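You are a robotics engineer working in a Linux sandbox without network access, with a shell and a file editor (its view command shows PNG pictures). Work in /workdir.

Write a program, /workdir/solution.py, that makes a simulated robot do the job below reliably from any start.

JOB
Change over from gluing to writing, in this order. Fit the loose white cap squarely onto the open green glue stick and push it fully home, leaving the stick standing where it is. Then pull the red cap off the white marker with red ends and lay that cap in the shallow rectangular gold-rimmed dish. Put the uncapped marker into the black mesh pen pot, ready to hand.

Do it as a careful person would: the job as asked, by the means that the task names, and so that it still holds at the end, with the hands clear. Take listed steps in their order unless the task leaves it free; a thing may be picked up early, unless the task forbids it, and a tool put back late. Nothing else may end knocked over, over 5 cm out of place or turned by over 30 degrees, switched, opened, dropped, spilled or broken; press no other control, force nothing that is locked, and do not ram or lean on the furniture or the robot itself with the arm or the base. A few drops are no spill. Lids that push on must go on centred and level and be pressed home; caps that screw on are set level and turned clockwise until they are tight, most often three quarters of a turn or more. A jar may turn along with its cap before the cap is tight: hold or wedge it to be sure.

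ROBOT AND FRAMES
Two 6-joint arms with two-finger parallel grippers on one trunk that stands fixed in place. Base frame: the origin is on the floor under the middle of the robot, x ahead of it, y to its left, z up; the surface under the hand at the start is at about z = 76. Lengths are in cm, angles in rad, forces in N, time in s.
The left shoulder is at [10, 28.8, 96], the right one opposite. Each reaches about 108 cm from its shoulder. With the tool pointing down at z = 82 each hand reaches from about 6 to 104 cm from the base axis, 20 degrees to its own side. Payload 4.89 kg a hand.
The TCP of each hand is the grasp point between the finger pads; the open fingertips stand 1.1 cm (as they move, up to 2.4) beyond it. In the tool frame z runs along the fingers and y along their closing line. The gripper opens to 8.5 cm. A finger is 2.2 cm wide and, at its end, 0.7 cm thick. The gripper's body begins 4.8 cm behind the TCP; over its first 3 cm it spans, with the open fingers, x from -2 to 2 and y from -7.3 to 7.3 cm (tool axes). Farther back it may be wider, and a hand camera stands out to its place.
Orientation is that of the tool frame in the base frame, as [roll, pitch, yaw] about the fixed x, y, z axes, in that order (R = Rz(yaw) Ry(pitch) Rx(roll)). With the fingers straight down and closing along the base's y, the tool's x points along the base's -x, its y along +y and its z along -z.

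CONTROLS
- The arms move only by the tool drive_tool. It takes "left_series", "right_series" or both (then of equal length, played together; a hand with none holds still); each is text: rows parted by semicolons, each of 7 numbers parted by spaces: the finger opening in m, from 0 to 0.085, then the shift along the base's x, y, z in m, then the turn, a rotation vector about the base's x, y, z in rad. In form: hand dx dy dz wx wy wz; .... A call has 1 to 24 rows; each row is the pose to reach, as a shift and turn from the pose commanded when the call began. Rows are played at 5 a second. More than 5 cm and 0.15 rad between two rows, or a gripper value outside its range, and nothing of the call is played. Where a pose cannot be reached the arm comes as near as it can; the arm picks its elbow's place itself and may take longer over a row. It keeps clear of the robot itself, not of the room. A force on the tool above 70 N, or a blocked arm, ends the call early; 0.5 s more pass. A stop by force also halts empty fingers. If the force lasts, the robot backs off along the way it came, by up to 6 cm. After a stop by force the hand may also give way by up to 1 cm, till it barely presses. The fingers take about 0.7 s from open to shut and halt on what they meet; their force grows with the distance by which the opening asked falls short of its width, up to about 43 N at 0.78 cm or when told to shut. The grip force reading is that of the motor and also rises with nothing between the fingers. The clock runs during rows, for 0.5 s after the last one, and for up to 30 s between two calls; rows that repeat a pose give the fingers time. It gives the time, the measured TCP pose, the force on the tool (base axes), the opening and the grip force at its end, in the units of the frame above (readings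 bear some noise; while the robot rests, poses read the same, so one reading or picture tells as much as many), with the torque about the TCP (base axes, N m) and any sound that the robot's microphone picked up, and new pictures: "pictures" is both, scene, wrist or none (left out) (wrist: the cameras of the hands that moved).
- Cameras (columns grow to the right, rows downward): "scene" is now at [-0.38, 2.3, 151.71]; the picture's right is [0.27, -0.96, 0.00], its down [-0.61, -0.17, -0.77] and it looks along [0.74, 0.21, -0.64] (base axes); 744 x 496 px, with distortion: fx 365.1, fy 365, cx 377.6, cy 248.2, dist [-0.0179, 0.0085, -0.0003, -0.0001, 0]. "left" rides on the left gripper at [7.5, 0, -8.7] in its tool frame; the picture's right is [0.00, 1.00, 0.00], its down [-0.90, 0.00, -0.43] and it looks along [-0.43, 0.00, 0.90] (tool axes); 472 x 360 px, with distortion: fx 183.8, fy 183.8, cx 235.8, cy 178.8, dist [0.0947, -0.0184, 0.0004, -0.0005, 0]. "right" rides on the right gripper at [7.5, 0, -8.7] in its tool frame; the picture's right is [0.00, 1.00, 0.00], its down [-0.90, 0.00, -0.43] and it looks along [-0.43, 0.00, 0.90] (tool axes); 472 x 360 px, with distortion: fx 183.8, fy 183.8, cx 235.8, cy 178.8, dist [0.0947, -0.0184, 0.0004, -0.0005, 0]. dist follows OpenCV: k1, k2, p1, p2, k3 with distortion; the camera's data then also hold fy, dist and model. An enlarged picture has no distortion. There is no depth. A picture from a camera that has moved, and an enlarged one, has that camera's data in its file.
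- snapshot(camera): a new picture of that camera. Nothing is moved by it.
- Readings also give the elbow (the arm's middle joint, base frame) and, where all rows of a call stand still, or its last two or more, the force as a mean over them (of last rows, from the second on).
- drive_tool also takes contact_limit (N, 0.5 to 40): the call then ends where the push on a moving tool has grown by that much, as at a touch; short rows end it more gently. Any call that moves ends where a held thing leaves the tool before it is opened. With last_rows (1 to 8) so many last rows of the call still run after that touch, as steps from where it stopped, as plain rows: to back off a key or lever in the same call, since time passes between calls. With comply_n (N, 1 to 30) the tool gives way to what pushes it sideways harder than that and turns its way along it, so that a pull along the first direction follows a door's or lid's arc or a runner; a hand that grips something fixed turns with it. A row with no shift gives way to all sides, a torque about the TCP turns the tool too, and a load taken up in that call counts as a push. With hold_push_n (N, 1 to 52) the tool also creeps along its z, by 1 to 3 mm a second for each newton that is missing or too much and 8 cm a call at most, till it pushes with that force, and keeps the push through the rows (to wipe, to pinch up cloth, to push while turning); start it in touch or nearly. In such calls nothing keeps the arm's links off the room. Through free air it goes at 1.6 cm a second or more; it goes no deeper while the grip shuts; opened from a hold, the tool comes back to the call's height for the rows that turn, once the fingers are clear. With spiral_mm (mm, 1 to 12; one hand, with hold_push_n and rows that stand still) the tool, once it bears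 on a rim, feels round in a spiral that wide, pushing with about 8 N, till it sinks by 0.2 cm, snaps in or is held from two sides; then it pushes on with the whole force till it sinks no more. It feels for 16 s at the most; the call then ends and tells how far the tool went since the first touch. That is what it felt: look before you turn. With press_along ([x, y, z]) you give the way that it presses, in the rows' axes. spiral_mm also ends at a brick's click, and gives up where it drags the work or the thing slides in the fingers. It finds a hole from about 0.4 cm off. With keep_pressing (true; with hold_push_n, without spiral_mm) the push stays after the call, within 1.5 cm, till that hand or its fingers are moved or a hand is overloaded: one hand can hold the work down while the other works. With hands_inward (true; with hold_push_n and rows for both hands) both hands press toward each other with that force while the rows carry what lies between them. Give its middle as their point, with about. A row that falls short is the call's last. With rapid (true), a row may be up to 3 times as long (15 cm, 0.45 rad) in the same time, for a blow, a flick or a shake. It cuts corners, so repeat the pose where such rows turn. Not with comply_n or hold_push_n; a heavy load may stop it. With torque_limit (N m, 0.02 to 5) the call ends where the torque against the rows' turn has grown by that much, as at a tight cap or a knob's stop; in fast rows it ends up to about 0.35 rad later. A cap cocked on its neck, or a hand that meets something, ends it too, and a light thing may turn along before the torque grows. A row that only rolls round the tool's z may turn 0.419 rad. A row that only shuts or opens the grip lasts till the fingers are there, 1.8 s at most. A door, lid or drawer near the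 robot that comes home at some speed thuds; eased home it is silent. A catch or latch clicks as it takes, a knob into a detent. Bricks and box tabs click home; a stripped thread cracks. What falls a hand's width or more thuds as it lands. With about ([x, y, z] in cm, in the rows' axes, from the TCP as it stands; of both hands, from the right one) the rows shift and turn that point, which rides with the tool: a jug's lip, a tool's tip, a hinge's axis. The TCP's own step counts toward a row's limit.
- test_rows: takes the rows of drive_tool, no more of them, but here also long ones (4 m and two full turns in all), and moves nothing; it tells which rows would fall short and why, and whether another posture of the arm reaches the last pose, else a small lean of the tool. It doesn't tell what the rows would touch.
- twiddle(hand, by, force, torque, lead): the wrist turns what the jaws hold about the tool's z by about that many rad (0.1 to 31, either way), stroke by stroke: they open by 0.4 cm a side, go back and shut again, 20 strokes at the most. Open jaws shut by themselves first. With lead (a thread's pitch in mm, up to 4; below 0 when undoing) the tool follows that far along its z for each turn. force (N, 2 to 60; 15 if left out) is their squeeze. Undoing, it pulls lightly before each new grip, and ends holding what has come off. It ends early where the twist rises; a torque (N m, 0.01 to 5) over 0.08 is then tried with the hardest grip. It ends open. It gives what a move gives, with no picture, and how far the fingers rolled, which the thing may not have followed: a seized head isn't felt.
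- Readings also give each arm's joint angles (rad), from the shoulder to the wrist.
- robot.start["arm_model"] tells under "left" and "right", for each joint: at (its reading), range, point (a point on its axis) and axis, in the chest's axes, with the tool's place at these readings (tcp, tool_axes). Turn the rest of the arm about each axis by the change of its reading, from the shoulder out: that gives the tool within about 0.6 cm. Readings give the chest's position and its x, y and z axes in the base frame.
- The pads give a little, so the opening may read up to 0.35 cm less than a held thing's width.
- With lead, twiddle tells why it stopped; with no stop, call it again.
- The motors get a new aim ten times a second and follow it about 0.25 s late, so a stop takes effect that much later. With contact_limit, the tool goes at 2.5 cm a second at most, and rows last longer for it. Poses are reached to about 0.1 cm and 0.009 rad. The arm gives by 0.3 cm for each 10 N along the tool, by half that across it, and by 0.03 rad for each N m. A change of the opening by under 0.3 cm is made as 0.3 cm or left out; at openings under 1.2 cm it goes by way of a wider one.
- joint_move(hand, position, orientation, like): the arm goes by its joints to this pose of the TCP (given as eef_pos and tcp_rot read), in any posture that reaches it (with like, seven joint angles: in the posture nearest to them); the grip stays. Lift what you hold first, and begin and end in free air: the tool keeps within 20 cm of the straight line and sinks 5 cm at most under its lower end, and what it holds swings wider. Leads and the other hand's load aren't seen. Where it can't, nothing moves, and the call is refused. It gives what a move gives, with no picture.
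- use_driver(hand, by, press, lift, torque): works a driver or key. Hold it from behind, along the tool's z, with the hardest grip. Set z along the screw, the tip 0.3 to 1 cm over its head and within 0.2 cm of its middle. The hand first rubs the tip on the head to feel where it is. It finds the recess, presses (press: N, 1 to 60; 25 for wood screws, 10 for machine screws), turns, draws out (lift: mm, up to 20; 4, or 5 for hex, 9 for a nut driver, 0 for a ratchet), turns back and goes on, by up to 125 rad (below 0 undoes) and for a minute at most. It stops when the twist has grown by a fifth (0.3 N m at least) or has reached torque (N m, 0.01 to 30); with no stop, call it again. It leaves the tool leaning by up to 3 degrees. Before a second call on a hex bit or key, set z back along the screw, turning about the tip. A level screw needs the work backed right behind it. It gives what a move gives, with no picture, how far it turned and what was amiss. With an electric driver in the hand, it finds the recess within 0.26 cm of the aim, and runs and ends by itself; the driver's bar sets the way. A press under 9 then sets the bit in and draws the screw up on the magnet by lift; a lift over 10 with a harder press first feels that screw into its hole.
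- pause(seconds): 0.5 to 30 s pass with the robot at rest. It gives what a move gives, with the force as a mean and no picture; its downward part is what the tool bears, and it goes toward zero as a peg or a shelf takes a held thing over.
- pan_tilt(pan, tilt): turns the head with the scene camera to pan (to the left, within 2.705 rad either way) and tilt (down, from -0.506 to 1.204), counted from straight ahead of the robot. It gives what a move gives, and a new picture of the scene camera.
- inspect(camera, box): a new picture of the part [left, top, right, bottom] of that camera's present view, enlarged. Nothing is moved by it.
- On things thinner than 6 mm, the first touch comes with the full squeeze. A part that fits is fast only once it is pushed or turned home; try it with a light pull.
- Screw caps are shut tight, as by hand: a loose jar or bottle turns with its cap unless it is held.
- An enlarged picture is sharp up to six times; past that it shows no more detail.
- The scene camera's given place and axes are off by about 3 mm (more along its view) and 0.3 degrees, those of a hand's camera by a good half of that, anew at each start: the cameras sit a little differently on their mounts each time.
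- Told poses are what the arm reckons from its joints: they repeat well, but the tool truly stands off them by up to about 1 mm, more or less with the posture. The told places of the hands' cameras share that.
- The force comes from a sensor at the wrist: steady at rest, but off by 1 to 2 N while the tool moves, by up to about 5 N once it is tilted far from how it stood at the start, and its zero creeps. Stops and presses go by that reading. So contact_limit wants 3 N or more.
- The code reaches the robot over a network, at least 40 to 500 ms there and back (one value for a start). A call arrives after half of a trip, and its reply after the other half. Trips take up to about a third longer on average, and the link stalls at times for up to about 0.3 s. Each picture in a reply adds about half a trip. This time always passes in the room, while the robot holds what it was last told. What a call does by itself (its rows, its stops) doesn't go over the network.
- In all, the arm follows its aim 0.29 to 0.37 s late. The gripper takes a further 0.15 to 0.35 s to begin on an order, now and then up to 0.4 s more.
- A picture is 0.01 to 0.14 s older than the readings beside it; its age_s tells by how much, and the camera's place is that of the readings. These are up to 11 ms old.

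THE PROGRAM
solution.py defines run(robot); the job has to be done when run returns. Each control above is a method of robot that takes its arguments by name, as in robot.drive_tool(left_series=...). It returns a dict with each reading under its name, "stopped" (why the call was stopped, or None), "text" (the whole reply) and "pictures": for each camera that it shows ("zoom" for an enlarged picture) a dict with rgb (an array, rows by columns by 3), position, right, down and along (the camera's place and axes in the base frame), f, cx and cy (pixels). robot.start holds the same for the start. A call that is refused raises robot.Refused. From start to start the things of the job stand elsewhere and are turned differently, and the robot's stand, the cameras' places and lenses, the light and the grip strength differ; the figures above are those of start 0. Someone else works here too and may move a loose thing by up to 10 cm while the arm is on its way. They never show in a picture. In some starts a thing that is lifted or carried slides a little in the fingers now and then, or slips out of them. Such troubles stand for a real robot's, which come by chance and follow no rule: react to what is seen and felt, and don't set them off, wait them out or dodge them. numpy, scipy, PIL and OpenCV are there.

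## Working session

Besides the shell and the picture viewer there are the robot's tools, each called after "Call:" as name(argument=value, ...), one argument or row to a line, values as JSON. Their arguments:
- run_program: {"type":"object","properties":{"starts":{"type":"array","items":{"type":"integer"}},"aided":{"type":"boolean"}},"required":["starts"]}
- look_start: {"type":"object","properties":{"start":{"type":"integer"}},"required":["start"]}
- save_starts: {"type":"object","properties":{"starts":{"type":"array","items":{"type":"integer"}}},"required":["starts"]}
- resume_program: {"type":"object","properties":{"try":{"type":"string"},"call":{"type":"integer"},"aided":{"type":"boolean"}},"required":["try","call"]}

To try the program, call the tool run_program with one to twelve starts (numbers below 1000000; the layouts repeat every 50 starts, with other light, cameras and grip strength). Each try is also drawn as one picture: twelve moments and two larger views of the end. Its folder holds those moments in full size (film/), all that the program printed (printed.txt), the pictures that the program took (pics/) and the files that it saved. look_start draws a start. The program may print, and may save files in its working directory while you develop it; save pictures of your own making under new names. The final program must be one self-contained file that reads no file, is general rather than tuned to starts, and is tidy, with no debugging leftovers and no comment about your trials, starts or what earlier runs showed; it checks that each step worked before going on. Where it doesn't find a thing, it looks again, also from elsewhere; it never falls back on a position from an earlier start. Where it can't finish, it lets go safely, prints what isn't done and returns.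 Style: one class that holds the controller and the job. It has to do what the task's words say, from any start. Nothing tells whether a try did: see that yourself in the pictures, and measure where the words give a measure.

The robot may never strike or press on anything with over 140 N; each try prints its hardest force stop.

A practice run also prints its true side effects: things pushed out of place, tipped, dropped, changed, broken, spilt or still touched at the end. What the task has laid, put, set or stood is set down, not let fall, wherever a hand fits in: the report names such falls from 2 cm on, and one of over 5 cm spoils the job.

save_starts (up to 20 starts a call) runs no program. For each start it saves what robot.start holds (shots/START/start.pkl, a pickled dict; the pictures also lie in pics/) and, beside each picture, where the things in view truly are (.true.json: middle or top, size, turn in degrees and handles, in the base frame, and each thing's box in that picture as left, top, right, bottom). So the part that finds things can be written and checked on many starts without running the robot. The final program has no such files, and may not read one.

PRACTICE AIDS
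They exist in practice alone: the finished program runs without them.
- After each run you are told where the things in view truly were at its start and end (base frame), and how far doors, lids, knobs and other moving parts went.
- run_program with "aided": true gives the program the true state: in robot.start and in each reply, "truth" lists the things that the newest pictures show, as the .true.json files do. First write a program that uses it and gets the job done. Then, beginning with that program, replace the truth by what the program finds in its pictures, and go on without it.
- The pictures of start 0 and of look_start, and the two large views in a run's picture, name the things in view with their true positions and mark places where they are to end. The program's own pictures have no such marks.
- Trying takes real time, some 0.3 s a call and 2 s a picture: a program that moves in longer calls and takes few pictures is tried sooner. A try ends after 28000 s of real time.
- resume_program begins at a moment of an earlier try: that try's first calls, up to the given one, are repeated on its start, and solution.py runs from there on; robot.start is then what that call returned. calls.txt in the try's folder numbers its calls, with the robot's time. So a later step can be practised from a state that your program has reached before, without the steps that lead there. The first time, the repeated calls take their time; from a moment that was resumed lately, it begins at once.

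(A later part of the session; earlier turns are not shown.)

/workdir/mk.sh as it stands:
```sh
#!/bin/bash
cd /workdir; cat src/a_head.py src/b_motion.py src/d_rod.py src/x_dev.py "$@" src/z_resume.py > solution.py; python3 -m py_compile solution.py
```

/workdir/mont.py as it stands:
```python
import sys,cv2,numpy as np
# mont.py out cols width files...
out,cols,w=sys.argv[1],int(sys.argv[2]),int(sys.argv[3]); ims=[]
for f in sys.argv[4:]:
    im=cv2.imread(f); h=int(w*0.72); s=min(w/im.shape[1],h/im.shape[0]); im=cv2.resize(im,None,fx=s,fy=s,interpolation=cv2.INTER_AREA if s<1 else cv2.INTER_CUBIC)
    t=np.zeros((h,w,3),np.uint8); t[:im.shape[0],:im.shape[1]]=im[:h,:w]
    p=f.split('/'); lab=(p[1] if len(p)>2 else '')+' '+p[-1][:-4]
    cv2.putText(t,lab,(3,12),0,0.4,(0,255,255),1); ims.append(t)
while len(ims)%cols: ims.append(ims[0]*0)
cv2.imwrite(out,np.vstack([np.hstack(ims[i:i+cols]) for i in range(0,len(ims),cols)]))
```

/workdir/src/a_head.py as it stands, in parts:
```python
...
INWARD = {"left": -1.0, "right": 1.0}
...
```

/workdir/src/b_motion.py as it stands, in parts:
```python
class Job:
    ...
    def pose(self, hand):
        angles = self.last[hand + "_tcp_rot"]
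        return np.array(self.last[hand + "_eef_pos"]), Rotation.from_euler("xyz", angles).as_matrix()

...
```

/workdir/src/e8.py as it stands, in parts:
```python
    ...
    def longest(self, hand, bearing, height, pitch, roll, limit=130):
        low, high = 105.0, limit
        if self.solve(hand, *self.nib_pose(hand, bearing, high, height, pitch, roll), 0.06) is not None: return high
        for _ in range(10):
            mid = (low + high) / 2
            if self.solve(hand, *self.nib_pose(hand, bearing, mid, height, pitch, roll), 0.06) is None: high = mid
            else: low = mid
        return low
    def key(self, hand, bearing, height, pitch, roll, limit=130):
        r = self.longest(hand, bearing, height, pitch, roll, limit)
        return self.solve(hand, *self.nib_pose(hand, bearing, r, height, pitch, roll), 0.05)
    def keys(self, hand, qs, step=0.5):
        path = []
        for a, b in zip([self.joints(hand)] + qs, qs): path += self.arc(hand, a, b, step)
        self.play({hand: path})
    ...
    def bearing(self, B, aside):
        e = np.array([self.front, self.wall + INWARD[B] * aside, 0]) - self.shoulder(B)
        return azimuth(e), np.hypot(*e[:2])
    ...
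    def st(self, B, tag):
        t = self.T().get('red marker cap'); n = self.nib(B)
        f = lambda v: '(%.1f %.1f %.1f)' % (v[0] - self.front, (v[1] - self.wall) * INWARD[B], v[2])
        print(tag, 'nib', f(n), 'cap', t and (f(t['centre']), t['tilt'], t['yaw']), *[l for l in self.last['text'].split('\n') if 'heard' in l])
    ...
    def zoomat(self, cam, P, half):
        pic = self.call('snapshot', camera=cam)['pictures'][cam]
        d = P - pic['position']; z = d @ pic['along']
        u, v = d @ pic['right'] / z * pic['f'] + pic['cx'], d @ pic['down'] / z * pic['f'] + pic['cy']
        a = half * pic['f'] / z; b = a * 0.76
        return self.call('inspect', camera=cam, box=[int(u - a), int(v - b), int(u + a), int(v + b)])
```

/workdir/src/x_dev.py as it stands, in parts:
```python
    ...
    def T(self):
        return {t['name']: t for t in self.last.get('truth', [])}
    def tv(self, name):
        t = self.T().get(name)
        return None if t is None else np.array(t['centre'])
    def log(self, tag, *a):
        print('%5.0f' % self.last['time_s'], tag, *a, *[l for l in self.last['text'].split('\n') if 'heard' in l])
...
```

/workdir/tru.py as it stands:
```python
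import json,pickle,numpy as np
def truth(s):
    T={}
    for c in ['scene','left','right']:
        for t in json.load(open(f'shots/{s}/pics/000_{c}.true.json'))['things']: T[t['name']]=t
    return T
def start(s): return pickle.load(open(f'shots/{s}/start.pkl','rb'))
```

View /workdir/v/m.png

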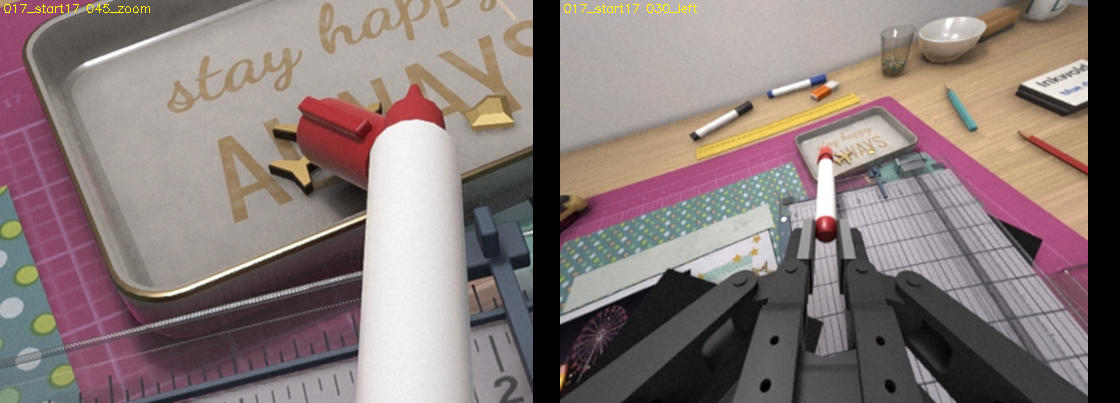

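```bash
cd /workdir; cat > src/e8b.py <<'E'
    def second(self, B):
        pitch = np.radians(27); H = 79.9
        b, r = self.bearing(B, 1.7)
        lim = self.longest(B, b, H, pitch, 0.85) - 0.3
        print('depth', lim - r)
        q0, q1 = (self.key(B, b, H, pitch, ro, lim) for ro in (0.15, 0.85))
        self.keys(B, [q0], 1.0); self.st(B, 'there')
        for i in range(8):
            self.keys(B, [q1, q0], 4); self.st(B, 'roll')
            if self.tv('red marker cap')[2] < 78.6 and self.T()['red marker cap']['tilt'] > 128: break
        for dr, h in ((0.3, 80.1), (0.6, 80.3), (0.9, 80.5), (1.2, 80.7), (1.2, 81.0), (1.2, 81.5)):
            self.keys(B, [self.key(B, b, h, pitch - 0.03, 0.15, lim + dr)]); self.st(B, 'lift')
        self.keys(B, [self.key(B, self.bearing(B, 6)[0], 83, pitch, 0.15, r - 1)], 1); self.st(B, 'end')
        self.zoomat(B, np.array([self.front + 2, self.wall + 4 * INWARD[B], 77.5]), 6)
CFG = ((125.8, 0.7), (63.6, 3.0), (67.8, -5.5), 'left')
E
./mk.sh src/e8.py src/e8b.py
```

```text
(no output)
```

Call:
resume_program(
  try="017_start17",
  call=22,
  aided=true,
)

```text
start 17: the program ran to its end; ended at 74 s after 12 calls; force stops 0; side effects: red marker is still touched; picture: runs/018_start17/film.png
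truly, at the start (base frame, cm): glue stick middle [63.6, 3.0, 80.1], turned -95.0 degrees; red marker middle [70.1, 9.1, 76.8], turned 0.0 degrees; gold-rimmed dish middle [125.8, 0.7, 77.1], turned -90.0 degrees; pen pot middle [67.8, -5.5, 80.9], turned -70.0 degrees; glue stick cap middle [72.0, 27.0, 77.3], turned -90.0 degrees; red marker cap middle [70.2, 14.4, 76.8], turned 0.0 degrees
truly, at the end (base frame, cm): glue stick middle [63.6, 3.0, 80.1], turned -95.0 degrees; red marker middle [112.5, 5.5, 84.4], turned -151.0 degrees; gold-rimmed dish middle [125.8, 0.7, 77.1], turned -90.0 degrees; pen pot middle [67.8, -5.5, 80.9], turned -70.0 degrees; paper trimmer middle [101.8, 6.3, 77.4], turned -102.0 degrees; swing-out ruler middle [105.0, 16.4, 77.2], turned to 0.0 degrees (shut 0.0, open 90.0); trimmer rail middle [99.3, 0.8, 77.8], turned to -0.0 degrees (shut 0.0, open 100.0); black offcut middle [105.6, -3.1, 76.6], its own corners [[100.7, -0.3, 76.4], [104.5, -8.6, 76.3], [110.5, -5.9, 76.5], [106.7, 2.4, 76.5]], 100% lying open; open glitter star middle [112.5, 18.1, 76.5], turned -50.0 degrees; width stop middle [117.3, 1.4, 78.0], slid to 0.0 (shut 0.0, open 9.0); peach striped card middle [115.2, -1.9, 76.3], its own corners [[110.0, 1.8, 76.3], [110.1, -5.8, 76.6], [120.3, -5.7, 76.3], [120.2, 1.9, 76.3]], 100% lying open; camper card middle [114.6, -3.3, 76.6], its own corners [[109.8, 0.8, 76.5], [109.3, -6.8, 76.7], [119.5, -7.4, 76.5], [120.0, 0.1, 76.4]], 100% lying open; card with little trees middle [115.4, -2.8, 76.5], its own corners [[110.3, 1.1, 76.4], [110.2, -6.5, 76.6], [120.4, -6.7, 76.3], [120.5, 0.9, 76.3]], 100% lying open; pink craft mat middle [107.0, 23.1, 76.1], turned -90.0 degrees; red marker cap middle [121.9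, 6.9, 78.2], turned -180.0 degrees; gold button middle [97.0, -5.7, 76.8], turned -5.0 degrees
truly, parts that move: trimmer rail turns from 0 (shut) to 100 (open) degrees: -0 at the start, -0 to -0 on the way, -0 at the end; swing-out ruler turns from 0 (shut) to 90 (open) degrees: 0 at the start, 0 to 0 on the way, 0 at the end; width stop slides from 0 (shut) to 90 (open) mm: 0 at the start, 0 to 0 on the way, 0 at the end
depth 1.3897276292592835
there nib (1.4 2.1 79.9) cap ('(1.4 2.0 79.1)', 119, -161.0)
roll nib (1.4 2.0 80.0) cap ('(1.4 2.0 79.1)', 122, -164.0)
roll nib (1.3 2.2 79.8) cap ('(1.6 2.3 78.5)', 133, 163.0)
lift nib (1.5 2.2 80.1) cap ('(1.8 2.4 78.6)', 140, 163.0)
lift nib (1.9 2.3 80.3) cap ('(2.1 2.4 78.6)', 147, 163.0)
lift nib (2.1 2.4 80.5) cap ('(2.3 2.6 78.6)', 151, 162.0)
lift nib (2.3 2.3 80.7) cap ('(2.5 2.4 78.6)', 153, 166.0)
lift nib (2.2 2.4 81.0) cap ('(2.4 2.4 78.6)', 152, 165.0)
lift nib (2.2 2.4 81.5) cap ('(1.7 1.7 78.2)', 120, -180.0)
end nib (-2.1 5.3 83.0) cap ('(1.7 1.7 78.2)', 120, -180.0)
```

```bash
cd /workdir; cat runs/018_start17/calls.txt | tail -4; cat > src/e8b.py <<'E'
    def second(self, B):
        pitch = np.radians(27)
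        def at(aside, depth, h):
            b, r = self.bearing(B, aside); return self.key(B, b, h, pitch, 0.15, r + depth)
        self.st(B, 'start')
        self.keys(B, [at(-0.8, 0.8, 82), at(-0.8, 0.8, 78.7)], 1); self.st(B, 'beside')
        for a in (0.2, 1.0, 1.8, 2.6, 3.4, 4.2, 5.0):
            self.keys(B, [at(a, 0.8, 78.7)]); self.st(B, 'sweep')
            if a in (1.8, 3.4): self.zoomat(B, np.array([self.front + 2, self.wall + 3 * INWARD[B], 77.5]), 5)
        self.keys(B, [at(7, -1, 83)], 1); self.st(B, 'end')
        self.zoomat(B, np.array([self.front + 2, self.wall + 4 * INWARD[B], 77.5]), 6)
CFG = ((125.8, 0.7), (63.6, 3.0), (67.8, -5.5), 'left')
E
./mk.sh src/e8.py src/e8b.py
```

```text
31 71.5 s drive_tool
32 74.0 s drive_tool
33 74.1 s snapshot
34 74.2 s inspect
```

Call:
resume_program(
  try="018_start17",
  call=33,
  aided=true,
)

```text
start 17: the program ran to its end; ended at 92 s after 15 calls; force stops 0; side effects: red marker is still touched; picture: runs/019_start17/film.png
truly, at the start (base frame, cm): glue stick middle [63.6, 3.0, 80.1], turned -95.0 degrees; red marker middle [70.1, 9.1, 76.8], turned 0.0 degrees; gold-rimmed dish middle [125.8, 0.7, 77.1], turned -90.0 degrees; pen pot middle [67.8, -5.5, 80.9], turned -70.0 degrees; glue stick cap middle [72.0, 27.0, 77.3], turned -90.0 degrees; red marker cap middle [70.2, 14.4, 76.8], turned 0.0 degrees
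truly, at the end (base frame, cm): glue stick middle [63.6, 3.0, 80.1], turned -95.0 degrees; red marker middle [113.7, 4.3, 84.2], turned -154.0 degrees; gold-rimmed dish middle [126.0, 0.1, 77.1], turned -88.0 degrees; pen pot middle [67.8, -5.5, 80.9], turned -70.0 degrees; paper trimmer middle [101.8, 6.3, 77.4], turned -102.0 degrees; trimmer rail middle [99.3, 0.8, 77.8], turned to -0.0 degrees (shut 0.0, open 100.0); swing-out ruler middle [105.0, 16.4, 77.2], turned to -0.0 degrees (shut 0.0, open 90.0); black offcut middle [105.6, -3.1, 76.6], its own corners [[100.7, -0.3, 76.5], [104.5, -8.6, 76.3], [110.5, -5.9, 76.5], [106.7, 2.4, 76.5]], 100% lying open; width stop middle [117.3, 1.4, 78.0], slid to 0.0 (shut 0.0, open 9.0); camper card middle [114.6, -3.3, 76.6], its own corners [[109.8, 0.8, 76.5], [109.3, -6.8, 76.7], [119.5, -7.4, 76.5], [120.0, 0.1, 76.4]], 100% lying open; card with little trees middle [115.4, -2.8, 76.5], its own corners [[110.3, 1.1, 76.4], [110.2, -6.5, 76.6], [120.4, -6.7, 76.3], [120.5, 0.9, 76.3]], 100% lying open; red marker cap middle [122.0, 2.7, 78.4], turned 111.0 degrees; gold button middle [97.0, -5.7, 76.8], turned -5.0 degrees; pink craft mat middle [107.0, 23.1, 76.1], turned -90.0 degrees; gold button middle [96.2, -6.5, 77.1], turned 80.0 degrees; gold button middle [96.6, -7.7, 76.8], turned 12.0 degrees
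truly, parts that move: swing-out ruler turns from 0 (shut) to 90 (open) degrees: 0 at the start, 0 to 0 on the way, -0 at the end; trimmer rail turns from 0 (shut) to 100 (open) degrees: -0 at the start, -0 to -0 on the way, -0 at the end; width stop slides from 0 (shut) to 90 (open) mm: 0 at the start, 0 to 0 on the way, 0 at the end
start nib (-2.1 5.3 83.0) cap ('(1.7 1.7 78.2)', 120, -180.0)
beside nib (0.8 -0.7 78.8) cap ('(1.7 1.7 78.2)', 120, -180.0)
sweep nib (0.8 0.3 78.6) cap ('(1.6 1.9 78.2)', 119, -179.0)
sweep nib (0.7 1.4 78.7) cap ('(1.6 2.4 78.2)', 119, -177.0)
sweep nib (0.8 2.0 78.7) cap ('(1.7 2.8 78.2)', 120, 180.0)
sweep nib (0.8 2.8 78.7) cap ('(1.6 3.4 78.3)', 122, 148.0)
sweep nib (0.7 3.7 78.7) cap ('(1.6 4.1 78.4)', 124, 132.0)
sweep nib (0.8 4.5 78.7) cap ('(1.6 4.8 78.4)', 125, 120.0)
sweep nib (0.7 5.3 78.8) cap ('(1.7 5.5 78.4)', 122, 111.0)
end nib (-1.0 6.5 82.9) cap ('(1.8 5.9 78.4)', 121, 111.0)
```

```bash
cd /workdir; python3 mont.py v/m.png 3 420 runs/019_start17/pics/*zoom.png
```

```text
(no output)
```

View /workdir/v/m.png

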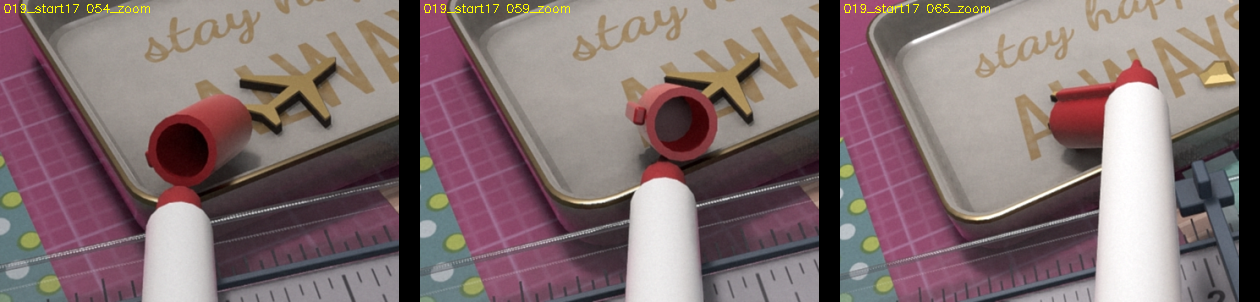

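```bash
cd /workdir; cat > src/e8b.py <<'E'
    def second(self, B):
        pitch = np.radians(27); H = 79.7
        b, r = self.bearing(B, 1.7)
        lim = self.longest(B, b, H, pitch, 0.85)
        print('depth', lim - r)
        q0, q1 = (self.key(B, b, H, pitch, ro, lim) for ro in (0.15, 0.85))
        self.keys(B, [q0], 1.0); self.st(B, 'there')
        for i in range(8):
            self.keys(B, [q1, q0], 4); self.st(B, 'roll')
            if self.tv('red marker cap')[2] < 78.5 and self.T()['red marker cap']['tilt'] > 125: break
        for h in (79.6, 79.5, 79.4, 79.3, 79.2, 79.2):
            far = self.longest(B, b, h, pitch, 0.15)
            self.keys(B, [self.key(B, b, h, pitch, 0.15)]); self.st(B, 'fwd ')
            self.keys(B, [self.key(B, b, h, pitch, 0.15, far - 0.5)]); self.st(B, 'back')
        self.keys(B, [self.key(B, b, 79.2, pitch, 0.15, far - 2.5)]); self.st(B, 'out')
        self.keys(B, [self.key(B, self.bearing(B, 6)[0], 83, pitch, 0.15, r - 1)], 1); self.st(B, 'end')
        self.zoomat(B, np.array([self.front + 2, self.wall + 4 * INWARD[B], 77.5]), 6)
CFG = ((125.8, 0.7), (63.6, 3.0), (67.8, -5.5), 'left')
E
./mk.sh src/e8.py src/e8b.py
```

```text
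(no output)
```

Call:
resume_program(
  try="017_start17",
  call=22,
  aided=true,
)

```text
start 17: the program ran to its end; ended at 90 s after 20 calls; force stops 0; side effects: red marker is still touched; picture: runs/020_start17/film.png
truly, at the start (base frame, cm): glue stick middle [63.6, 3.0, 80.1], turned -95.0 degrees; red marker middle [70.1, 9.1, 76.8], turned 0.0 degrees; gold-rimmed dish middle [125.8, 0.7, 77.1], turned -90.0 degrees; pen pot middle [67.8, -5.5, 80.9], turned -70.0 degrees; glue stick cap middle [72.0, 27.0, 77.3], turned -90.0 degrees; red marker cap middle [70.2, 14.4, 76.8], turned 0.0 degrees
truly, at the end (base frame, cm): glue stick middle [63.6, 3.0, 80.1], turned -95.0 degrees; red marker middle [112.4, 5.6, 84.4], turned -152.0 degrees; gold-rimmed dish middle [125.8, 0.7, 77.1], turned -90.0 degrees; pen pot middle [67.8, -5.5, 80.9], turned -70.0 degrees; paper trimmer middle [101.8, 6.3, 77.4], turned -102.0 degrees; swing-out ruler middle [105.0, 16.4, 77.2], turned to 0.0 degrees (shut 0.0, open 90.0); trimmer rail middle [99.3, 0.8, 77.8], turned to -0.0 degrees (shut 0.0, open 100.0); black offcut middle [105.6, -3.1, 76.6], its own corners [[100.7, -0.3, 76.4], [104.5, -8.6, 76.3], [110.5, -5.9, 76.5], [106.7, 2.4, 76.5]], 100% lying open; open glitter star middle [112.5, 18.1, 76.5], turned -50.0 degrees; width stop middle [117.3, 1.4, 78.0], slid to 0.0 (shut 0.0, open 9.0); peach striped card middle [115.2, -1.9, 76.3], its own corners [[110.0, 1.8, 76.3], [110.1, -5.8, 76.6], [120.3, -5.7, 76.3], [120.2, 1.9, 76.3]], 100% lying open; camper card middle [114.6, -3.3, 76.6], its own corners [[109.8, 0.8, 76.5], [109.3, -6.8, 76.7], [119.5, -7.4, 76.5], [120.0, 0.1, 76.4]], 100% lying open; card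 with little trees middle [115.4, -2.8, 76.5], its own corners [[110.3, 1.1, 76.4], [110.2, -6.5, 76.6], [120.4, -6.7, 76.3], [120.5, 0.9, 76.3]], 100% lying open; pink craft mat middle [107.0, 23.1, 76.1], turned -90.0 degrees; red marker cap middle [122.0, 6.7, 78.2], turned -147.0 degrees; gold button middle [97.0, -5.7, 76.8], turned -5.0 degrees
truly, parts that move: swing-out ruler turns from 0 (shut) to 90 (open) degrees: 0 at the start, 0 to 0 on the way, 0 at the end; trimmer rail turns from 0 (shut) to 100 (open) degrees: -0 at the start, -0 to -0 on the way, -0 at the end; width stop slides from 0 (shut) to 90 (open) mm: 0 at the start, 0 to 0 on the way, 0 at the end
depth 1.6653135667592807
there nib (1.6 2.2 79.8) cap ('(1.7 2.1 79.0)', 119, -161.0)
roll nib (1.6 2.3 79.7) cap ('(1.7 2.2 78.7)', 123, -164.0)
roll nib (1.6 2.2 79.7) cap ('(1.9 2.3 78.5)', 132, 161.0)
roll nib (1.6 2.1 79.7) cap ('(1.9 2.2 78.4)', 130, 165.0)
fwd  nib (1.9 2.5 79.6) cap ('(2.2 2.5 78.4)', 128, 163.0)
back nib (1.6 2.2 79.7) cap ('(2.0 2.3 78.4)', 126, 167.0)
fwd  nib (2.0 2.2 79.5) cap ('(2.3 2.4 78.3)', 125, 168.0)
back nib (1.6 2.1 79.6) cap ('(2.0 2.3 78.3)', 124, 167.0)
fwd  nib (1.9 2.4 79.3) cap ('(2.1 2.4 78.3)', 122, 167.0)
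back nib (1.6 2.1 79.5) cap ('(1.9 2.2 78.3)', 123, 170.0)
fwd  nib (1.9 2.4 79.2) cap ('(2.1 2.4 78.3)', 122, 179.0)
back nib (1.6 2.1 79.4) cap ('(1.9 2.2 78.3)', 121, -178.0)
fwd  nib (1.9 2.3 79.2) cap ('(2.0 2.3 78.3)', 122, 179.0)
back nib (1.5 2.3 79.3) cap ('(1.7 2.2 78.3)', 122, 174.0)
fwd  nib (1.9 2.2 79.1) cap ('(2.0 2.2 78.2)', 120, 177.0)
back nib (1.5 2.2 79.3) cap ('(1.7 2.2 78.3)', 122, 176.0)
out nib (-0.4 1.5 79.2) cap ('(1.8 1.9 78.2)', 118, -147.0)
end nib (-2.3 5.2 83.0) cap ('(1.8 1.9 78.2)', 118, -147.0)
```

```bash
cd /workdir; grep -n "" runs/020_start17/calls.txt | sed -n 22,28p; cat > src/e8b.py <<'E'
    def second(self, B):
        pitch = np.radians(27)
        b, r = self.bearing(B, 1.7)
        def at(depth, h): return self.key(B, b, h, pitch, 0.15, r + depth)
        self.st(B, 'start')
        for d, h in ((2.5, 79.3), (1.4, 79.15), (0.9, 79.15), (0.9, 79.8), (1.4, 79.8), (2.5, 79.7), (2.5, 79.2), (2.5, 78.8), (1.2, 78.9), (0.5, 79.1)):
            self.keys(B, [at(d, h)]); self.st(B, 'go')
        self.keys(B, [self.key(B, self.bearing(B, 6)[0], 83, pitch, 0.15, r - 1)], 1); self.st(B, 'end')
        self.zoomat(B, np.array([self.front + 2, self.wall + 4 * INWARD[B], 77.5]), 6)
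CFG = ((125.8, 0.7), (63.6, 3.0), (67.8, -5.5), 'left')
E
./mk.sh src/e8.py src/e8b.py
```

```text
22:22 52.8 s snapshot
23:23 55.1 s drive_tool
24:24 59.1 s drive_tool
25:25 63.1 s drive_tool
26:26 67.1 s drive_tool
27:27 68.7 s drive_tool
28:28 70.2 s drive_tool
```

Call:
resume_program(
  try="020_start17",
  call=26,
  aided=true,
)

```text
start 17: the program ran to its end; ended at 86 s after 13 calls; force stops 0; side effects: red marker is still touched; picture: runs/021_start17/film.png
truly, at the start (base frame, cm): glue stick middle [63.6, 3.0, 80.1], turned -95.0 degrees; red marker middle [70.1, 9.1, 76.8], turned 0.0 degrees; gold-rimmed dish middle [125.8, 0.7, 77.1], turned -90.0 degrees; pen pot middle [67.8, -5.5, 80.9], turned -70.0 degrees; glue stick cap middle [72.0, 27.0, 77.3], turned -90.0 degrees; red marker cap middle [70.2, 14.4, 76.8], turned 0.0 degrees
truly, at the end (base frame, cm): glue stick middle [63.6, 3.0, 80.1], turned -95.0 degrees; red marker middle [112.4, 5.6, 84.4], turned -152.0 degrees; gold-rimmed dish middle [125.8, 0.7, 77.1], turned -90.0 degrees; pen pot middle [67.8, -5.5, 80.9], turned -70.0 degrees; paper trimmer middle [101.8, 6.3, 77.4], turned -102.0 degrees; swing-out ruler middle [105.0, 16.4, 77.2], turned to 0.0 degrees (shut 0.0, open 90.0); trimmer rail middle [99.3, 0.8, 77.8], turned to -0.0 degrees (shut 0.0, open 100.0); black offcut middle [105.6, -3.1, 76.6], its own corners [[100.7, -0.3, 76.4], [104.5, -8.6, 76.3], [110.5, -5.9, 76.5], [106.7, 2.4, 76.5]], 100% lying open; open glitter star middle [112.5, 18.1, 76.5], turned -50.0 degrees; width stop middle [117.3, 1.4, 78.0], slid to 0.0 (shut 0.0, open 9.0); peach striped card middle [115.2, -1.9, 76.3], its own corners [[110.0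, 1.8, 76.3], [110.1, -5.8, 76.6], [120.3, -5.7, 76.3], [120.2, 1.9, 76.3]], 100% lying open; camper card middle [114.6, -3.3, 76.6], its own corners [[109.8, 0.8, 76.5], [109.3, -6.8, 76.7], [119.5, -7.4, 76.5], [120.0, 0.1, 76.4]], 100% lying open; card with little trees middle [115.4, -2.8, 76.5], its own corners [[110.3, 1.1, 76.4], [110.2, -6.5, 76.6], [120.4, -6.7, 76.3], [120.5, 0.9, 76.3]], 100% lying open; pink craft mat middle [107.0, 23.1, 76.1], turned -90.0 degrees; gold button middle [97.0, -5.7, 76.8], turned -5.0 degrees; gold button middle [96.2, -6.5, 77.1], turned 80.0 degrees
truly, parts that move: swing-out ruler turns from 0 (shut) to 90 (open) degrees: 0 at the start, 0 to 0 on the way, 0 at the end; trimmer rail turns from 0 (shut) to 100 (open) degrees: -0 at the start, -0 to -0 on the way, -0 at the end; width stop slides from 0 (shut) to 90 (open) mm: 0 at the start, 0 to 0 on the way, 0 at the end
start nib (1.6 2.0 79.7) cap ('(1.9 2.2 78.4)', 130, 165.0)
go nib (1.9 2.4 79.3) cap ('(2.2 2.5 78.3)', 121, 169.0)
go nib (1.4 2.1 79.2) cap ('(2.1 2.4 78.1)', 116, 175.0)
go nib (0.8 2.1 79.2) cap ('(2.1 2.4 78.1)', 116, 175.0)
go nib (0.9 1.9 79.8) cap ('(2.1 2.5 78.2)', 117, 173.0)
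go nib (1.4 2.1 79.8) cap ('(2.7 2.5 77.4)', 90, -119.0)
go nib (2.0 2.3 79.7) cap ('(2.7 2.5 77.4)', 90, -119.0)
go nib (2.0 2.4 79.2) cap ('(2.7 2.5 77.4)', 90, -119.0)
go nib (1.9 2.3 78.8) cap ('(2.7 2.5 77.4)', 90, -119.0)
go nib (1.2 2.0 78.8) cap ('(2.7 2.5 77.4)', 90, -119.0)
go nib (0.5 1.8 79.1) cap ('(2.7 2.5 77.4)', 90, -119.0)
end nib (-2.2 5.2 83.0) cap ('(2.7 2.5 77.4)', 90, -119.0)
```

```bash
cd /workdir; cat > t6.py <<'E'
import numpy as np,cv2
from tru import *
np.set_printoptions(precision=2,suppress=True,linewidth=170)
d=start(0); print({k:(type(v).__name__) for k,v in d['pictures']['scene'].items()})
def proj(pic,P):
    d=np.atleast_2d(P)-pic['position']; z=d@np.array(pic['along']); x=d@np.array(pic['right'])/z; y=d@np.array(pic['down'])/z
    k=pic.get('dist',[0]*5); r2=x*x+y*y; g=1+k[0]*r2+k[1]*r2*r2
    return np.column_stack([x*g*pic['f']+pic['cx'],y*g*pic.get('fy',pic['f'])+pic['cy']]),z
rows={}
for s in range(40):
    d=start(s); T=truth(s); c=lambda n:np.array(T[n]['centre'])
    for cam in ('scene','left','right'):
        pic=d['pictures'][cam]; im=pic['rgb'].astype(float)
        def col(P):
            uv,z=proj(pic,P); ok=(z>0)&(uv[:,0]>2)&(uv[:,0]<im.shape[1]-3)&(uv[:,1]>2)&(uv[:,1]<im.shape[0]-3)
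            if ok.mean()<0.3: return None
            uv=np.round(uv[ok]).astype(int); return np.median(im[uv[:,1],uv[:,0]],0)
        g=np.array([[x,y,76] for x in np.arange(49,67,1.) for y in np.arange(-30,45,2.)])
        wood=col(g)
        if wood is None: continue
        lw=np.log(wood+1)
        rows.setdefault('woodabs',[]).append([lw[0]-lw[1],lw[2]-lw[1],wood[1]])
        m=c('red marker'); dc=c('gold-rimmed dish')
        pts={'stick':c('glue stick')+np.array([[0,0,z] for z in (-1,0,1)]),'barrel':m+np.array([[0,y,0] for y in (-3,-1,1,2)]),'red':m+np.array([[0,y,0] for y in (4.7,5.3,6)]),
             'pink':dc+np.array([[x,y,-0.9] for x in(-3,0,3,6) for y in(-10,10,11)]),'dish':dc+np.array([[x,y,-0.5] for x in (0,2,3) for y in (-6,-3,0,3,6)]),'potmid':c('pen pot')+np.array([[0,y,z] for y in(-2,0,2) for z in (1,2,3)]),'potbot':c('pen pot')+np.array([[x,y,-4.2] for x in(-1,1) for y in (-1,1)])}
        if 'glue stick cap' in T: pts['lid']=c('glue stick cap')+np.array([[0,0,z] for z in(-0.5,0,0.6)])
        for n,P in pts.items():
            v=col(P)
            if v is None or (n in('dish','pink') and cam!='scene'): continue
            l=np.log(v+4)-np.log(wood+4); rows.setdefault(n,[]).append([l[0]-l[1],l[2]-l[1],l.mean()])
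for n,v in rows.items():
    v=np.array(v); print(n.ljust(8),len(v),*[np.percentile(v[:,i],[3,15,50,85,97]) for i in range(3)])
E
python3 t6.py
```

```text
{'position': 'ndarray', 'right': 'ndarray', 'down': 'ndarray', 'along': 'ndarray', 'f': 'float', 'cx': 'float', 'cy': 'float', 'fy': 'float', 'dist': 'ndarray', 'model': 'str', 'age_s': 'float', 'rgb': 'ndarray'}
woodabs  120 [0.11 0.14 0.18 0.21 0.25] [-0.34 -0.31 -0.28 -0.24 -0.21] [ 94.57 103.   119.   137.   155.86]
stick    120 [-0.59 -0.57 -0.5  -0.36 -0.2 ] [0.11 0.14 0.17 0.2  0.22] [-0.62 -0.54 -0.4  -0.26 -0.08]
barrel   120 [-0.17 -0.16 -0.15 -0.14 -0.06] [0.14 0.22 0.24 0.26 0.26] [-0.2   0.36  0.47  0.55  0.58]
red      120 [0.33 0.62 0.84 1.01 1.07] [0.13 0.26 0.3  0.33 0.35] [-0.91 -0.76 -0.56 -0.33 -0.19]
pink     40 [0.1  0.19 0.33 0.42 0.45] [0.38 0.45 0.56 0.61 0.65] [-0.11 -0.07 -0.02  0.02  0.05]
dish     40 [-0.16 -0.14 -0.12 -0.11 -0.1 ] [0.14 0.17 0.2  0.24 0.26] [-1.22  0.3   0.35  0.38  0.39]
potmid   95 [-0.14 -0.07 -0.01  0.03  0.05] [-0.08 -0.05  0.02  0.13  0.26] [-1.12 -0.88 -0.56 -0.35 -0.21]
potbot   98 [-0.16 -0.14 -0.12 -0.1  -0.08] [0.22 0.23 0.25 0.27 0.29] [-1.48 -1.43 -1.28 -1.03 -0.85]
lid      112 [-0.17 -0.16 -0.15 -0.11 -0.08] [0.14 0.18 0.22 0.24 0.25] [-0.23 -0.09  0.33  0.47  0.51]
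```

```bash
cd /workdir; cat > src/a_head.py <<'E'
import itertools

import cv2
import numpy as np
from scipy.spatial.transform import Rotation

X, Y, Z = np.eye(3)
HANDS = ("left", "right")
OTHER = {"left": "right", "right": "left"}
INWARD = {"left": -1.0, "right": 1.0}
JOINTS = [0, 1, 3, 4, 5, 6]

# Sizes in cm.
TABLE = 76.0
FINGERTIP = 2.35
FOREARM_R, WRIST_R = 6.0, 5.0
STICK_R, STICK_H, CAPPED_H = 1.25, 8.3, 9.35
LID_R, LID_H = 1.32, 2.7
MARKER_R, MARKER_L, BARREL_END = 0.7, 12.2, 9.55
CAP_R, CAP_L = 0.85, 3.7
POT_R, POT_H, POT_FLOOR = 4.0, 9.8, 0.7
DISH_HALF, DISH_CORNER, DISH_RIM, DISH_FLOOR = np.array([5.6, 7.9]), 1.5, 78.0, 76.6


def unit(v):
    v = np.asarray(v, float)
    return v / np.linalg.norm(v)


def heading(angle, slope=0.0):
    """Unit vector at this azimuth that points down by slope."""
    return np.array([np.cos(angle) * np.cos(slope), np.sin(angle) * np.cos(slope), -np.sin(slope)])


def azimuth(v):
    return np.arctan2(v[1], v[0])


def turn(vector):
    return cv2.Rodrigues(np.asarray(vector, float))[0]


def turn_between(start, end):
    return Rotation.from_matrix(end @ start.T).as_rotvec()


def frame(z, x):
    """Axes with this z and with x as near as may be to the given one."""
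    z = unit(z)
    x = unit(x - z * np.dot(x, z))
    return np.column_stack([x, np.cross(z, x), z])


def at_height(xy, z):
    return np.array([xy[0], xy[1], z], float)


def beads(start, end, radius, count):
    """Spheres (x, y, z, r) in a row."""
    return np.column_stack([np.linspace(start, end, count), np.full(count, radius)])


def project(picture, points):
    """Pixels of points in a camera's picture."""
    rays = np.atleast_2d(points) - picture["position"]
    flat = np.column_stack([rays @ picture["right"], rays @ picture["down"]])
    flat /= np.maximum(rays @ picture["along"], 1.0)[:, None]
    if picture.get("dist") is not None:
        square = np.minimum((flat ** 2).sum(axis=1, keepdims=True), 3.0)
        flat *= 1 + picture["dist"][0] * square + picture["dist"][1] * square ** 2
    return flat * picture["f"] + [picture["cx"], picture["cy"]]


def drum(colour, start, end, radius, end_radius=None):
    """A round part along a thing's z: its colour, its outline points and those of a margin around it."""
    ring = np.array([heading(angle) for angle in np.linspace(0, 2 * np.pi, 24, endpoint=False)])
    end_radius = end_radius or radius
    return colour, *(np.vstack([(radius + m) * ring + (start - m) * Z, (end_radius + m) * ring + (end + m) * Z])
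                     for m in (0, 0.25 + 0.1 * radius))


def tray(colour):
    """The dish's opening as such a part."""
    ring = np.array([heading(angle) for angle in np.linspace(0.01, 2 * np.pi + 0.01, 24, endpoint=False)])
    corners = np.sign(ring) * [*(DISH_HALF - DISH_CORNER), 0]
    return colour, corners + DISH_CORNER * ring, corners + (DISH_CORNER + 1.2) * ring


BARREL = [drum("white", 1.3, BARREL_END, MARKER_R), drum("red", 0, 1.3, MARKER_R)]
SHAPES = {
    "stick": [drum("teal", 1.0, 6.65, STICK_R), drum("white", 0, 1.0, STICK_R), drum("white", 6.65, STICK_H, 1.0, 0.9)],
    "lid": [drum("white", 0, LID_H, LID_R)],
    "marker": [drum("red", BARREL_END, BARREL_END + CAP_L, CAP_R)] + BARREL,
    "bare marker": [drum("red", BARREL_END, 10.7, 0.53), drum("red", 10.7, MARKER_L, 0.5, 0.08)] + BARREL,
    "cap": [drum("red", 0, CAP_L, CAP_R)],
    "pot": [drum("dark", 0, POT_H, POT_R)],
    "dish": [tray("grey")],
}


class Trouble(Exception):
    """A step did not work."""


DIP = np.radians(12)
ROLLS = (0.15, 0.85)
WOOD = np.array([0.15, -0.245])


E
cat > src/c_vision.py <<'E'
    # ---- seeing ----

    @staticmethod
    def tones(picture):
        """Red over green, blue over green and brightness of each pixel, as logarithms."""
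        logs = np.log(cv2.GaussianBlur(picture["rgb"].astype(np.float32), (0, 0), 0.8) + 4)
        return np.dstack([logs[..., 0] - logs[..., 1], logs[..., 2] - logs[..., 1], logs.mean(axis=2)])

    def balance(self, picture):
        """The tones that grey has in this camera, at the brightness of the wooden table."""
        spots = np.array([[x, y, TABLE] for x in range(46, 110, 2) for y in range(-60, 70, 2)])
        samples = self.pixels(self.tones(picture), project(picture, spots))
        wood = np.array([0.18, -0.28, 0.0])
        for spread in (0.15, 0.08, 0.05):
            wood = np.median(samples[np.hypot(*(samples[:, :2] - wood[:2]).T) < spread], axis=0)
        return wood - [*WOOD, 0]

    @staticmethod
    def pixels(image, places):
        """An image's values at these pixels; zero outside of it."""
        column, row = np.round(places).astype(int).T
        inside = (column >= 0) & (column < image.shape[1]) & (row >= 0) & (row < image.shape[0])
        values = np.zeros((len(places), *image.shape[2:]), np.float32)
        values[inside] = image[row[inside], column[inside]]
        return values

    def classify(self, camera, picture):
        """Add to a picture how well each pixel matches each colour, from -1 to 1."""
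        red, blue, light = np.moveaxis(self.tones(picture) - self.grey[camera].astype(np.float32), 2, 0)
        wood = np.hypot(red - WOOD[0], blue - WOOD[1]) < 0.07
        if wood.mean() > 0.15:
            light = light - np.percentile(light[wood], 60)
        tint = np.hypot(red, blue)
        scores = {"red": (red - 1.5 * np.abs(blue) - 0.3) / 0.15,
                  "teal": np.minimum(-red - 0.11, 0.12 - blue) / 0.08,
                  "white": np.minimum((0.15 - tint) / 0.06, (light + 0.45) / 0.12),
                  "grey": np.minimum((0.22 - tint) / 0.08, (light + 1.3) / 0.2),
                  "dark": np.minimum((-0.2 - light) / 0.12, (0.4 - tint) / 0.08)}
        hand = np.clip(np.minimum((-0.5 - light) / 0.1, (0.2 - tint) / 0.05), 0, 1)
        colours = {name: np.clip(score, -1, 1) * (1 - hand * (name not in ("dark", "grey")))
                   for name, score in scores.items()}
        return dict(picture, colours=colours, seen=1 - hand)

    @staticmethod
    def match(parts, pose, picture, hidden=()):
        """How well a thing at a pose explains a picture: the score and the area that the thing covers."""
        p, R = pose
        parts = sorted(parts, key=lambda part: -np.linalg.norm(p + R @ part[1].mean(axis=0) - picture["position"]))
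        outlines = [project(picture, part[k] @ R.T + p) for k in (2, 1) for part in parts]
        corners = np.vstack(outlines)
        low = np.maximum(corners.min(axis=0).astype(int), 0)
        high = np.minimum(corners.max(axis=0).astype(int) + 2, picture["rgb"].shape[1::-1])
        if np.any(high <= low):
            return 0.0, 1.0
        labels = np.zeros((high - low)[::-1], np.uint8)
        for label, outline in enumerate(outlines + [project(picture, points) for points in hidden], 1):
            hull = cv2.convexHull(np.round(16 * (outline - low)).astype(np.int32))
            cv2.fillConvexPoly(labels, hull, label, cv2.LINE_8, 4)
        score = area = 0.0
        for label, part in enumerate(parts, 1):
            colour = picture["colours"][part[0]][low[1]:high[1], low[0]:high[0]]
            inside = colour[labels == label + len(parts)]
            score += inside.sum() - 1.5 * np.maximum(colour[labels == label], 0).sum()
            area += np.abs(inside).sum() + 0.15 * inside.size
        return 1.15 * score, max(area, 1.0)

    def fit(self, parts, pose, pictures, shifts=(X, Y), turns=(), step=0.5, hidden=()):
        """Shift and turn a thing until it best explains the pictures; gives its pose and a quality up to 1."""
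        middle = np.vstack([part[1] for part in parts])
        size, middle = np.ptp(middle, axis=0).max() / 2, (middle.min(axis=0) + middle.max(axis=0)) / 2
        moves = np.array([[*v, 0, 0, 0] for v in shifts] + [[0, 0, 0, *v / size] for v in turns])

        def moved(amounts):
            move = amounts @ moves
            R = turn(move[3:]) @ pose[1]
            return pose[0] + move[:3] + (pose[1] - R) @ middle, R

        def total(amounts):
            return np.sum([self.match(parts, moved(amounts), picture, hidden) for picture in pictures], axis=0)

        axes = np.eye(len(moves))
        single = [sign * axis for axis in axes for sign in (1, -1)]
        double = [a * s + b * t for a, b in itertools.combinations(axes, 2) for s in (0.7, -0.7) for t in (0.7, -0.7)]
        best, value = np.zeros(len(moves)), total(np.zeros(len(moves)))
        for _ in range(80):
            for ways in (single, double):
                trials = [(total(best + step * way), best + step * way) for way in ways]
                result, amounts = max(trials, key=lambda trial: trial[0][0], default=(value, best))
                if result[0] > value[0]:
                    best, value = amounts, result
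                    break
            else:
                step /= 2
                if step < 0.012:
                    break
        return moved(best), value[0] / value[1]

    def candidates(self, parts, picture, postures, zone, count=3):
        """The likeliest poses in a zone (x from, x to, y from, y to), given (height, axes) postures."""
        key = parts[0][1].mean(axis=0)
        pitch = max(0.8, np.ptp(parts[0][1][:, 0]) / 6)
        grid = np.array(list(itertools.product(np.arange(*zone[:2], pitch), np.arange(*zone[2:], pitch), [0])))
        found = []
        for height, R in postures:
            keys = grid + (height + (R @ key)[2]) * Z
            for spot in keys[self.pixels(picture["colours"][parts[0][0]], project(picture, keys)) > 0]:
                score, area = self.match(parts, (spot - R @ key, R), picture)
                found.append((score / area, len(found), spot, R))
        kept = []
        for _, _, spot, R in sorted(found, reverse=True):
            if len(kept) < count and all(np.linalg.norm(spot - other) > 4 * pitch for other, _ in kept):
                kept.append((spot, R))
        return [(spot - R @ key, R) for spot, R in kept]

E
cat > t7.py <<'E'
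import numpy as np,time,sys
from tru import *
exec(open('src/a_head.py').read()+open('src/b_motion.py').read()+open('src/c_vision.py').read())
np.set_printoptions(precision=1,suppress=True,linewidth=170)
up=[(TABLE,np.eye(3))]
for s in range(int(sys.argv[1]),int(sys.argv[2])):
    class R: start=start(s)
    j=Job(R); T=truth(s); c=lambda n: np.array(T[n]['centre']) if n in T else np.full(3,np.nan)
    j.grey={k:j.balance(R.start['pictures'][k]) for k in ('scene','left','right')}
    pic=j.classify('scene',R.start['pictures']['scene']); out='%2d'%s; t=time.time()
    for kind,name,post in (('stick','glue stick',up),('lid','glue stick cap',up),('marker','red marker',[(TABLE+0.75,frame(heading(a),Z)) for a in np.arange(0,6.28,0.2618)]),('pot','pen pot',up)):
        res=[j.fit(SHAPES[kind],p,[pic],turns=[Z] if kind=='marker' else []) for p in j.candidates(SHAPES[kind],pic,post,(36,100,-62,56))]
        res.sort(key=lambda r:-r[1])
        if not res: out+=' %s none'%kind; continue
        (p,Rr),q=res[0]; e=(p+(Rr[:,2]*6.1 if kind=='marker' else 0)-c(name))[:2]
        out+=' %s %s q%.2f/%.2f'%(kind,e,q,res[1][1] if len(res)>1 else -1)
    print(out,'t%.1f'%(time.time()-t))
E
python3 t7.py 0 40
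```

```text
 0 stick [ 0.4 -0.2] q0.32/-0.42 lid [ 17.4 -10.4] q0.61/0.49 marker [ 0.4 -0.6] q0.67/0.31 pot [15.6 47.7] q0.69/0.66 t0.6
 1 stick [0.  1.2] q0.52/-0.01 lid [ 24.3 -64.2] q0.59/0.55 marker [0.  0.8] q0.71/0.36 pot [-0.5  1.2] q0.84/0.71 t0.7
 2 stick [0.6 0.5] q0.48/-0.47 lid [0.3 0. ] q0.67/0.61 marker [0.4 0. ] q0.73/0.31 pot [-0.5  0.3] q0.86/0.72 t0.6
 3 stick [-0.3  0.6] q0.43/0.22 lid [nan nan] q0.51/0.48 marker [-0.5 -0.1] q0.73/0.31 pot [-0.7  0.1] q0.91/0.69 t0.7
 4 stick [ 0.7 -0.1] q0.47/-0.05 lid [ 20.7 -69.1] q0.57/0.54 marker [ 0.7 -0.4] q0.67/0.32 pot [ 0.4 -0.2] q0.85/0.70 t0.6
 5 stick [1.  0.7] q0.47/-0.34 lid [ 25.2 -66.1] q0.59/0.53 marker [ 1. -0.] q0.68/0.29 pot [ 0.4 -0.1] q0.92/0.71 t0.6
 6 stick [0.  0.3] q0.32/0.31 lid [25.3 31.3] q0.65/0.59 marker [-0.1 -0. ] q0.66/0.32 pot [-19.5 -18.7] q0.71/0.69 t0.6
 7 stick [-0.4  0.4] q0.16/0.14 lid [ 23.7 -65.3] q0.63/0.59 marker [-0.5  0.3] q0.67/0.29 pot [-26.5 -42.3] q0.71/0.68 t0.7
 8 stick [0.  0.3] q0.45/-0.39 lid [-0.1  0. ] q0.68/0.63 marker [-0.2 -0.1] q0.71/0.32 pot [-40.4  -8.2] q0.70/0.69 t0.8
 9 stick [ 0.6 -0.1] q0.18/-0.13 lid [ 25.2 -66. ] q0.67/0.60 marker [ 0.5 -0.6] q0.69/0.34 pot [ 0.4 -0.4] q0.88/0.74 t0.6
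10 stick [-0.5  0.1] q0.60/-0.25 lid [ 21.1 -65.2] q0.66/0.66 marker [-0.5 -0.2] q0.74/0.35 pot [-21.4 -30.3] q0.71/0.69 t0.6
11 stick [ 0.3 -0.2] q0.09/0.08 lid [ 23.9 -65.5] q0.63/0.59 marker [ 0.2 -0.4] q0.52/0.00 pot [-42.8  72.6] q0.74/0.70 t0.6
12 stick [0.1 0.3] q0.31/-0.12 lid [22.4 29.4] q0.64/0.55 marker [-0.  0.] q0.61/0.28 pot [-41.2 -11.7] q0.72/0.67 t0.8
13 stick [-0.2 -0. ] q0.48/0.48 lid [25.6 31.1] q0.64/0.62 marker [-0.1 -0.2] q0.70/0.34 pot [-32.2  78.1] q0.72/0.68 t0.6
14 stick [ 1.6 -0.1] q0.60/0.60 lid [ 19. -10.] q0.54/0.54 marker [ 1.7 -0.2] q0.70/0.34 pot [-38.2 -27.3] q0.65/0.65 t0.5
15 stick [0.4 0.1] q0.37/0.35 lid [ 11.2 -20.9] q0.59/0.59 marker [ 0.1 -0.2] q0.68/0.28 pot [-15.8 -21.3] q0.75/0.69 t0.6
16 stick [0.8 0.4] q0.53/0.12 lid [0.9 0.2] q0.76/0.52 marker [ 0.8 -0.3] q0.70/0.31 pot [ 0.4 -0.2] q0.89/0.74 t0.7
17 stick [0.6 0.3] q0.56/0.55 lid [ 24.3 -65.5] q0.52/0.51 marker [ 0.4 -0.1] q0.60/-0.03 pot [-30.9 -42.7] q0.73/0.70 t0.5
18 stick [0.3 0.5] q0.51/-0.43 lid [ 20.3 -68.6] q0.60/0.53 marker [0.3 0.1] q0.69/0.33 pot [-22.  57.] q0.71/0.67 t0.5
19 stick [-0.3 -0.2] q0.56/0.01 lid [-0.4 -0. ] q0.62/0.55 marker [-0.3 -0.4] q0.69/0.33 pot [21.1 66.6] q0.70/0.69 t0.6
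20 stick [ 0.  -0.1] q0.61/0.13 lid [-0.4  0.1] q0.67/0.61 marker [-0.2 -0.2] q0.76/-0.03 pot [-39.5  68.3] q0.69/0.66 t0.8
21 stick [0.5 0.3] q0.43/0.43 lid [ 24.2 -65.5] q0.62/0.58 marker [ 0.5 -0.3] q0.63/0.29 pot [0.2 0.3] q0.83/0.66 t0.6
22 stick [-0.   0.7] q0.45/0.09 lid [ 24.6 -64.8] q0.61/0.53 marker [-0.1  0.3] q0.66/0.31 pot [ -1.5 -49.4] q0.70/0.70 t0.6
23 stick [ 1.2 -0. ] q0.45/-0.44 lid [ 0.9 -0.2] q0.69/0.60 marker [ 0.8 -0.5] q0.77/0.36 pot [ 0.2 -0.2] q0.85/0.69 t0.6
24 stick [1.3 0.3] q0.50/-0.00 lid [1.4 0.6] q0.54/0.52 marker [1.5 0. ] q0.68/0.28 pot [ 1.2 -0.2] q0.94/0.74 t0.6
25 stick [ 0.6 -0.3] q0.41/-0.41 lid [21.1 32.9] q0.62/0.57 marker [ 0.4 -0.2] q0.68/-0.03 pot [-38.9   7.7] q0.71/0.69 t0.6
26 stick [0.7 0.2] q0.62/-0.01 lid [0.6 0.3] q0.70/0.53 marker [ 0.6 -0.1] q0.35/-0.02 pot [0.  0.3] q0.89/0.71 t0.7
27 stick [0.1 0. ] q0.27/0.26 lid [23.1 29. ] q0.65/0.61 marker [-0.  -0.3] q0.60/0.27 pot [-0.2  0.3] q0.87/0.73 t0.6
28 stick [ 0.5 -0.4] q0.55/-0.42 lid [ -3.1 -20. ] q0.68/0.59 marker [ 0.4 -0.5] q0.70/0.34 pot [-37.   -1.6] q0.70/0.67 t0.6
29 stick [0.4 0.5] q0.54/-0.44 lid [ 24.5 -65.2] q0.60/0.58 marker [0.4 0.4] q0.73/0.32 pot [-0.1  0.5] q0.87/0.68 t0.7
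30 stick [1.4 0.1] q0.35/0.34 lid [ 24.5 -65.8] q0.60/0.57 marker [ 0.9 -0.1] q0.64/0.27 pot [-42.4  66.7] q0.72/0.67 t0.6
31 stick [-0.4 -0.2] q0.30/0.04 lid [ 23.8 -65.8] q0.56/0.49 marker [-0.4 -0.5] q0.70/0.29 pot [-0.5 -0.3] q0.85/0.76 t0.6
32 stick [-0.2  0.2] q0.54/-0.50 lid [ 23.9 -65.4] q0.56/0.56 marker [-0.3 -0. ] q0.69/0.29 pot [-33.7 -42.7] q0.72/0.69 t0.6
33 stick [ 0.9 -0.1] q0.53/-0.06 lid [0.8 0.1] q0.65/0.61 marker [ 0.9 -0.3] q0.65/0.30 pot [ 0.5 -0.3] q0.95/0.68 t0.5
34 stick [1.1 0.2] q0.58/-0.46 lid [ 21.9 -65.3] q0.67/0.64 marker [ 1.3 -0.1] q0.63/0.24 pot [  2.2 -31.8] q0.69/0.68 t0.8
35 stick [0.3 0.2] q0.38/-0.40 lid [ 24.4 -65.2] q0.56/0.51 marker [0.2 0. ] q0.67/0.26 pot [-0.   0.3] q0.86/0.72 t0.7
36 stick [ 1.6 -0.6] q0.38/0.37 lid [ 26.3 -67.1] q0.56/0.53 marker [ 1.4 -0.9] q0.68/0.28 pot [-44.7 -31.4] q0.72/0.71 t0.7
37 stick [0.7 0.1] q0.56/0.50 lid [0.1 0.2] q0.84/0.57 marker [ 0.4 -0.2] q0.71/0.33 pot [-31.1 -29.9] q0.72/0.70 t0.6
38 stick [0.7 0.5] q0.64/-0.39 lid [0.8 0.7] q0.65/0.65 marker [0.6 0.6] q0.69/0.34 pot [0.2 0.1] q0.87/0.71 t0.6
39 stick [1.  0.6] q0.38/0.36 lid [nan nan] q0.63/0.63 marker [0.6 0.3] q0.62/0.34 pot [ -0.9 -50.5] q0.71/0.69 t0.8
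```

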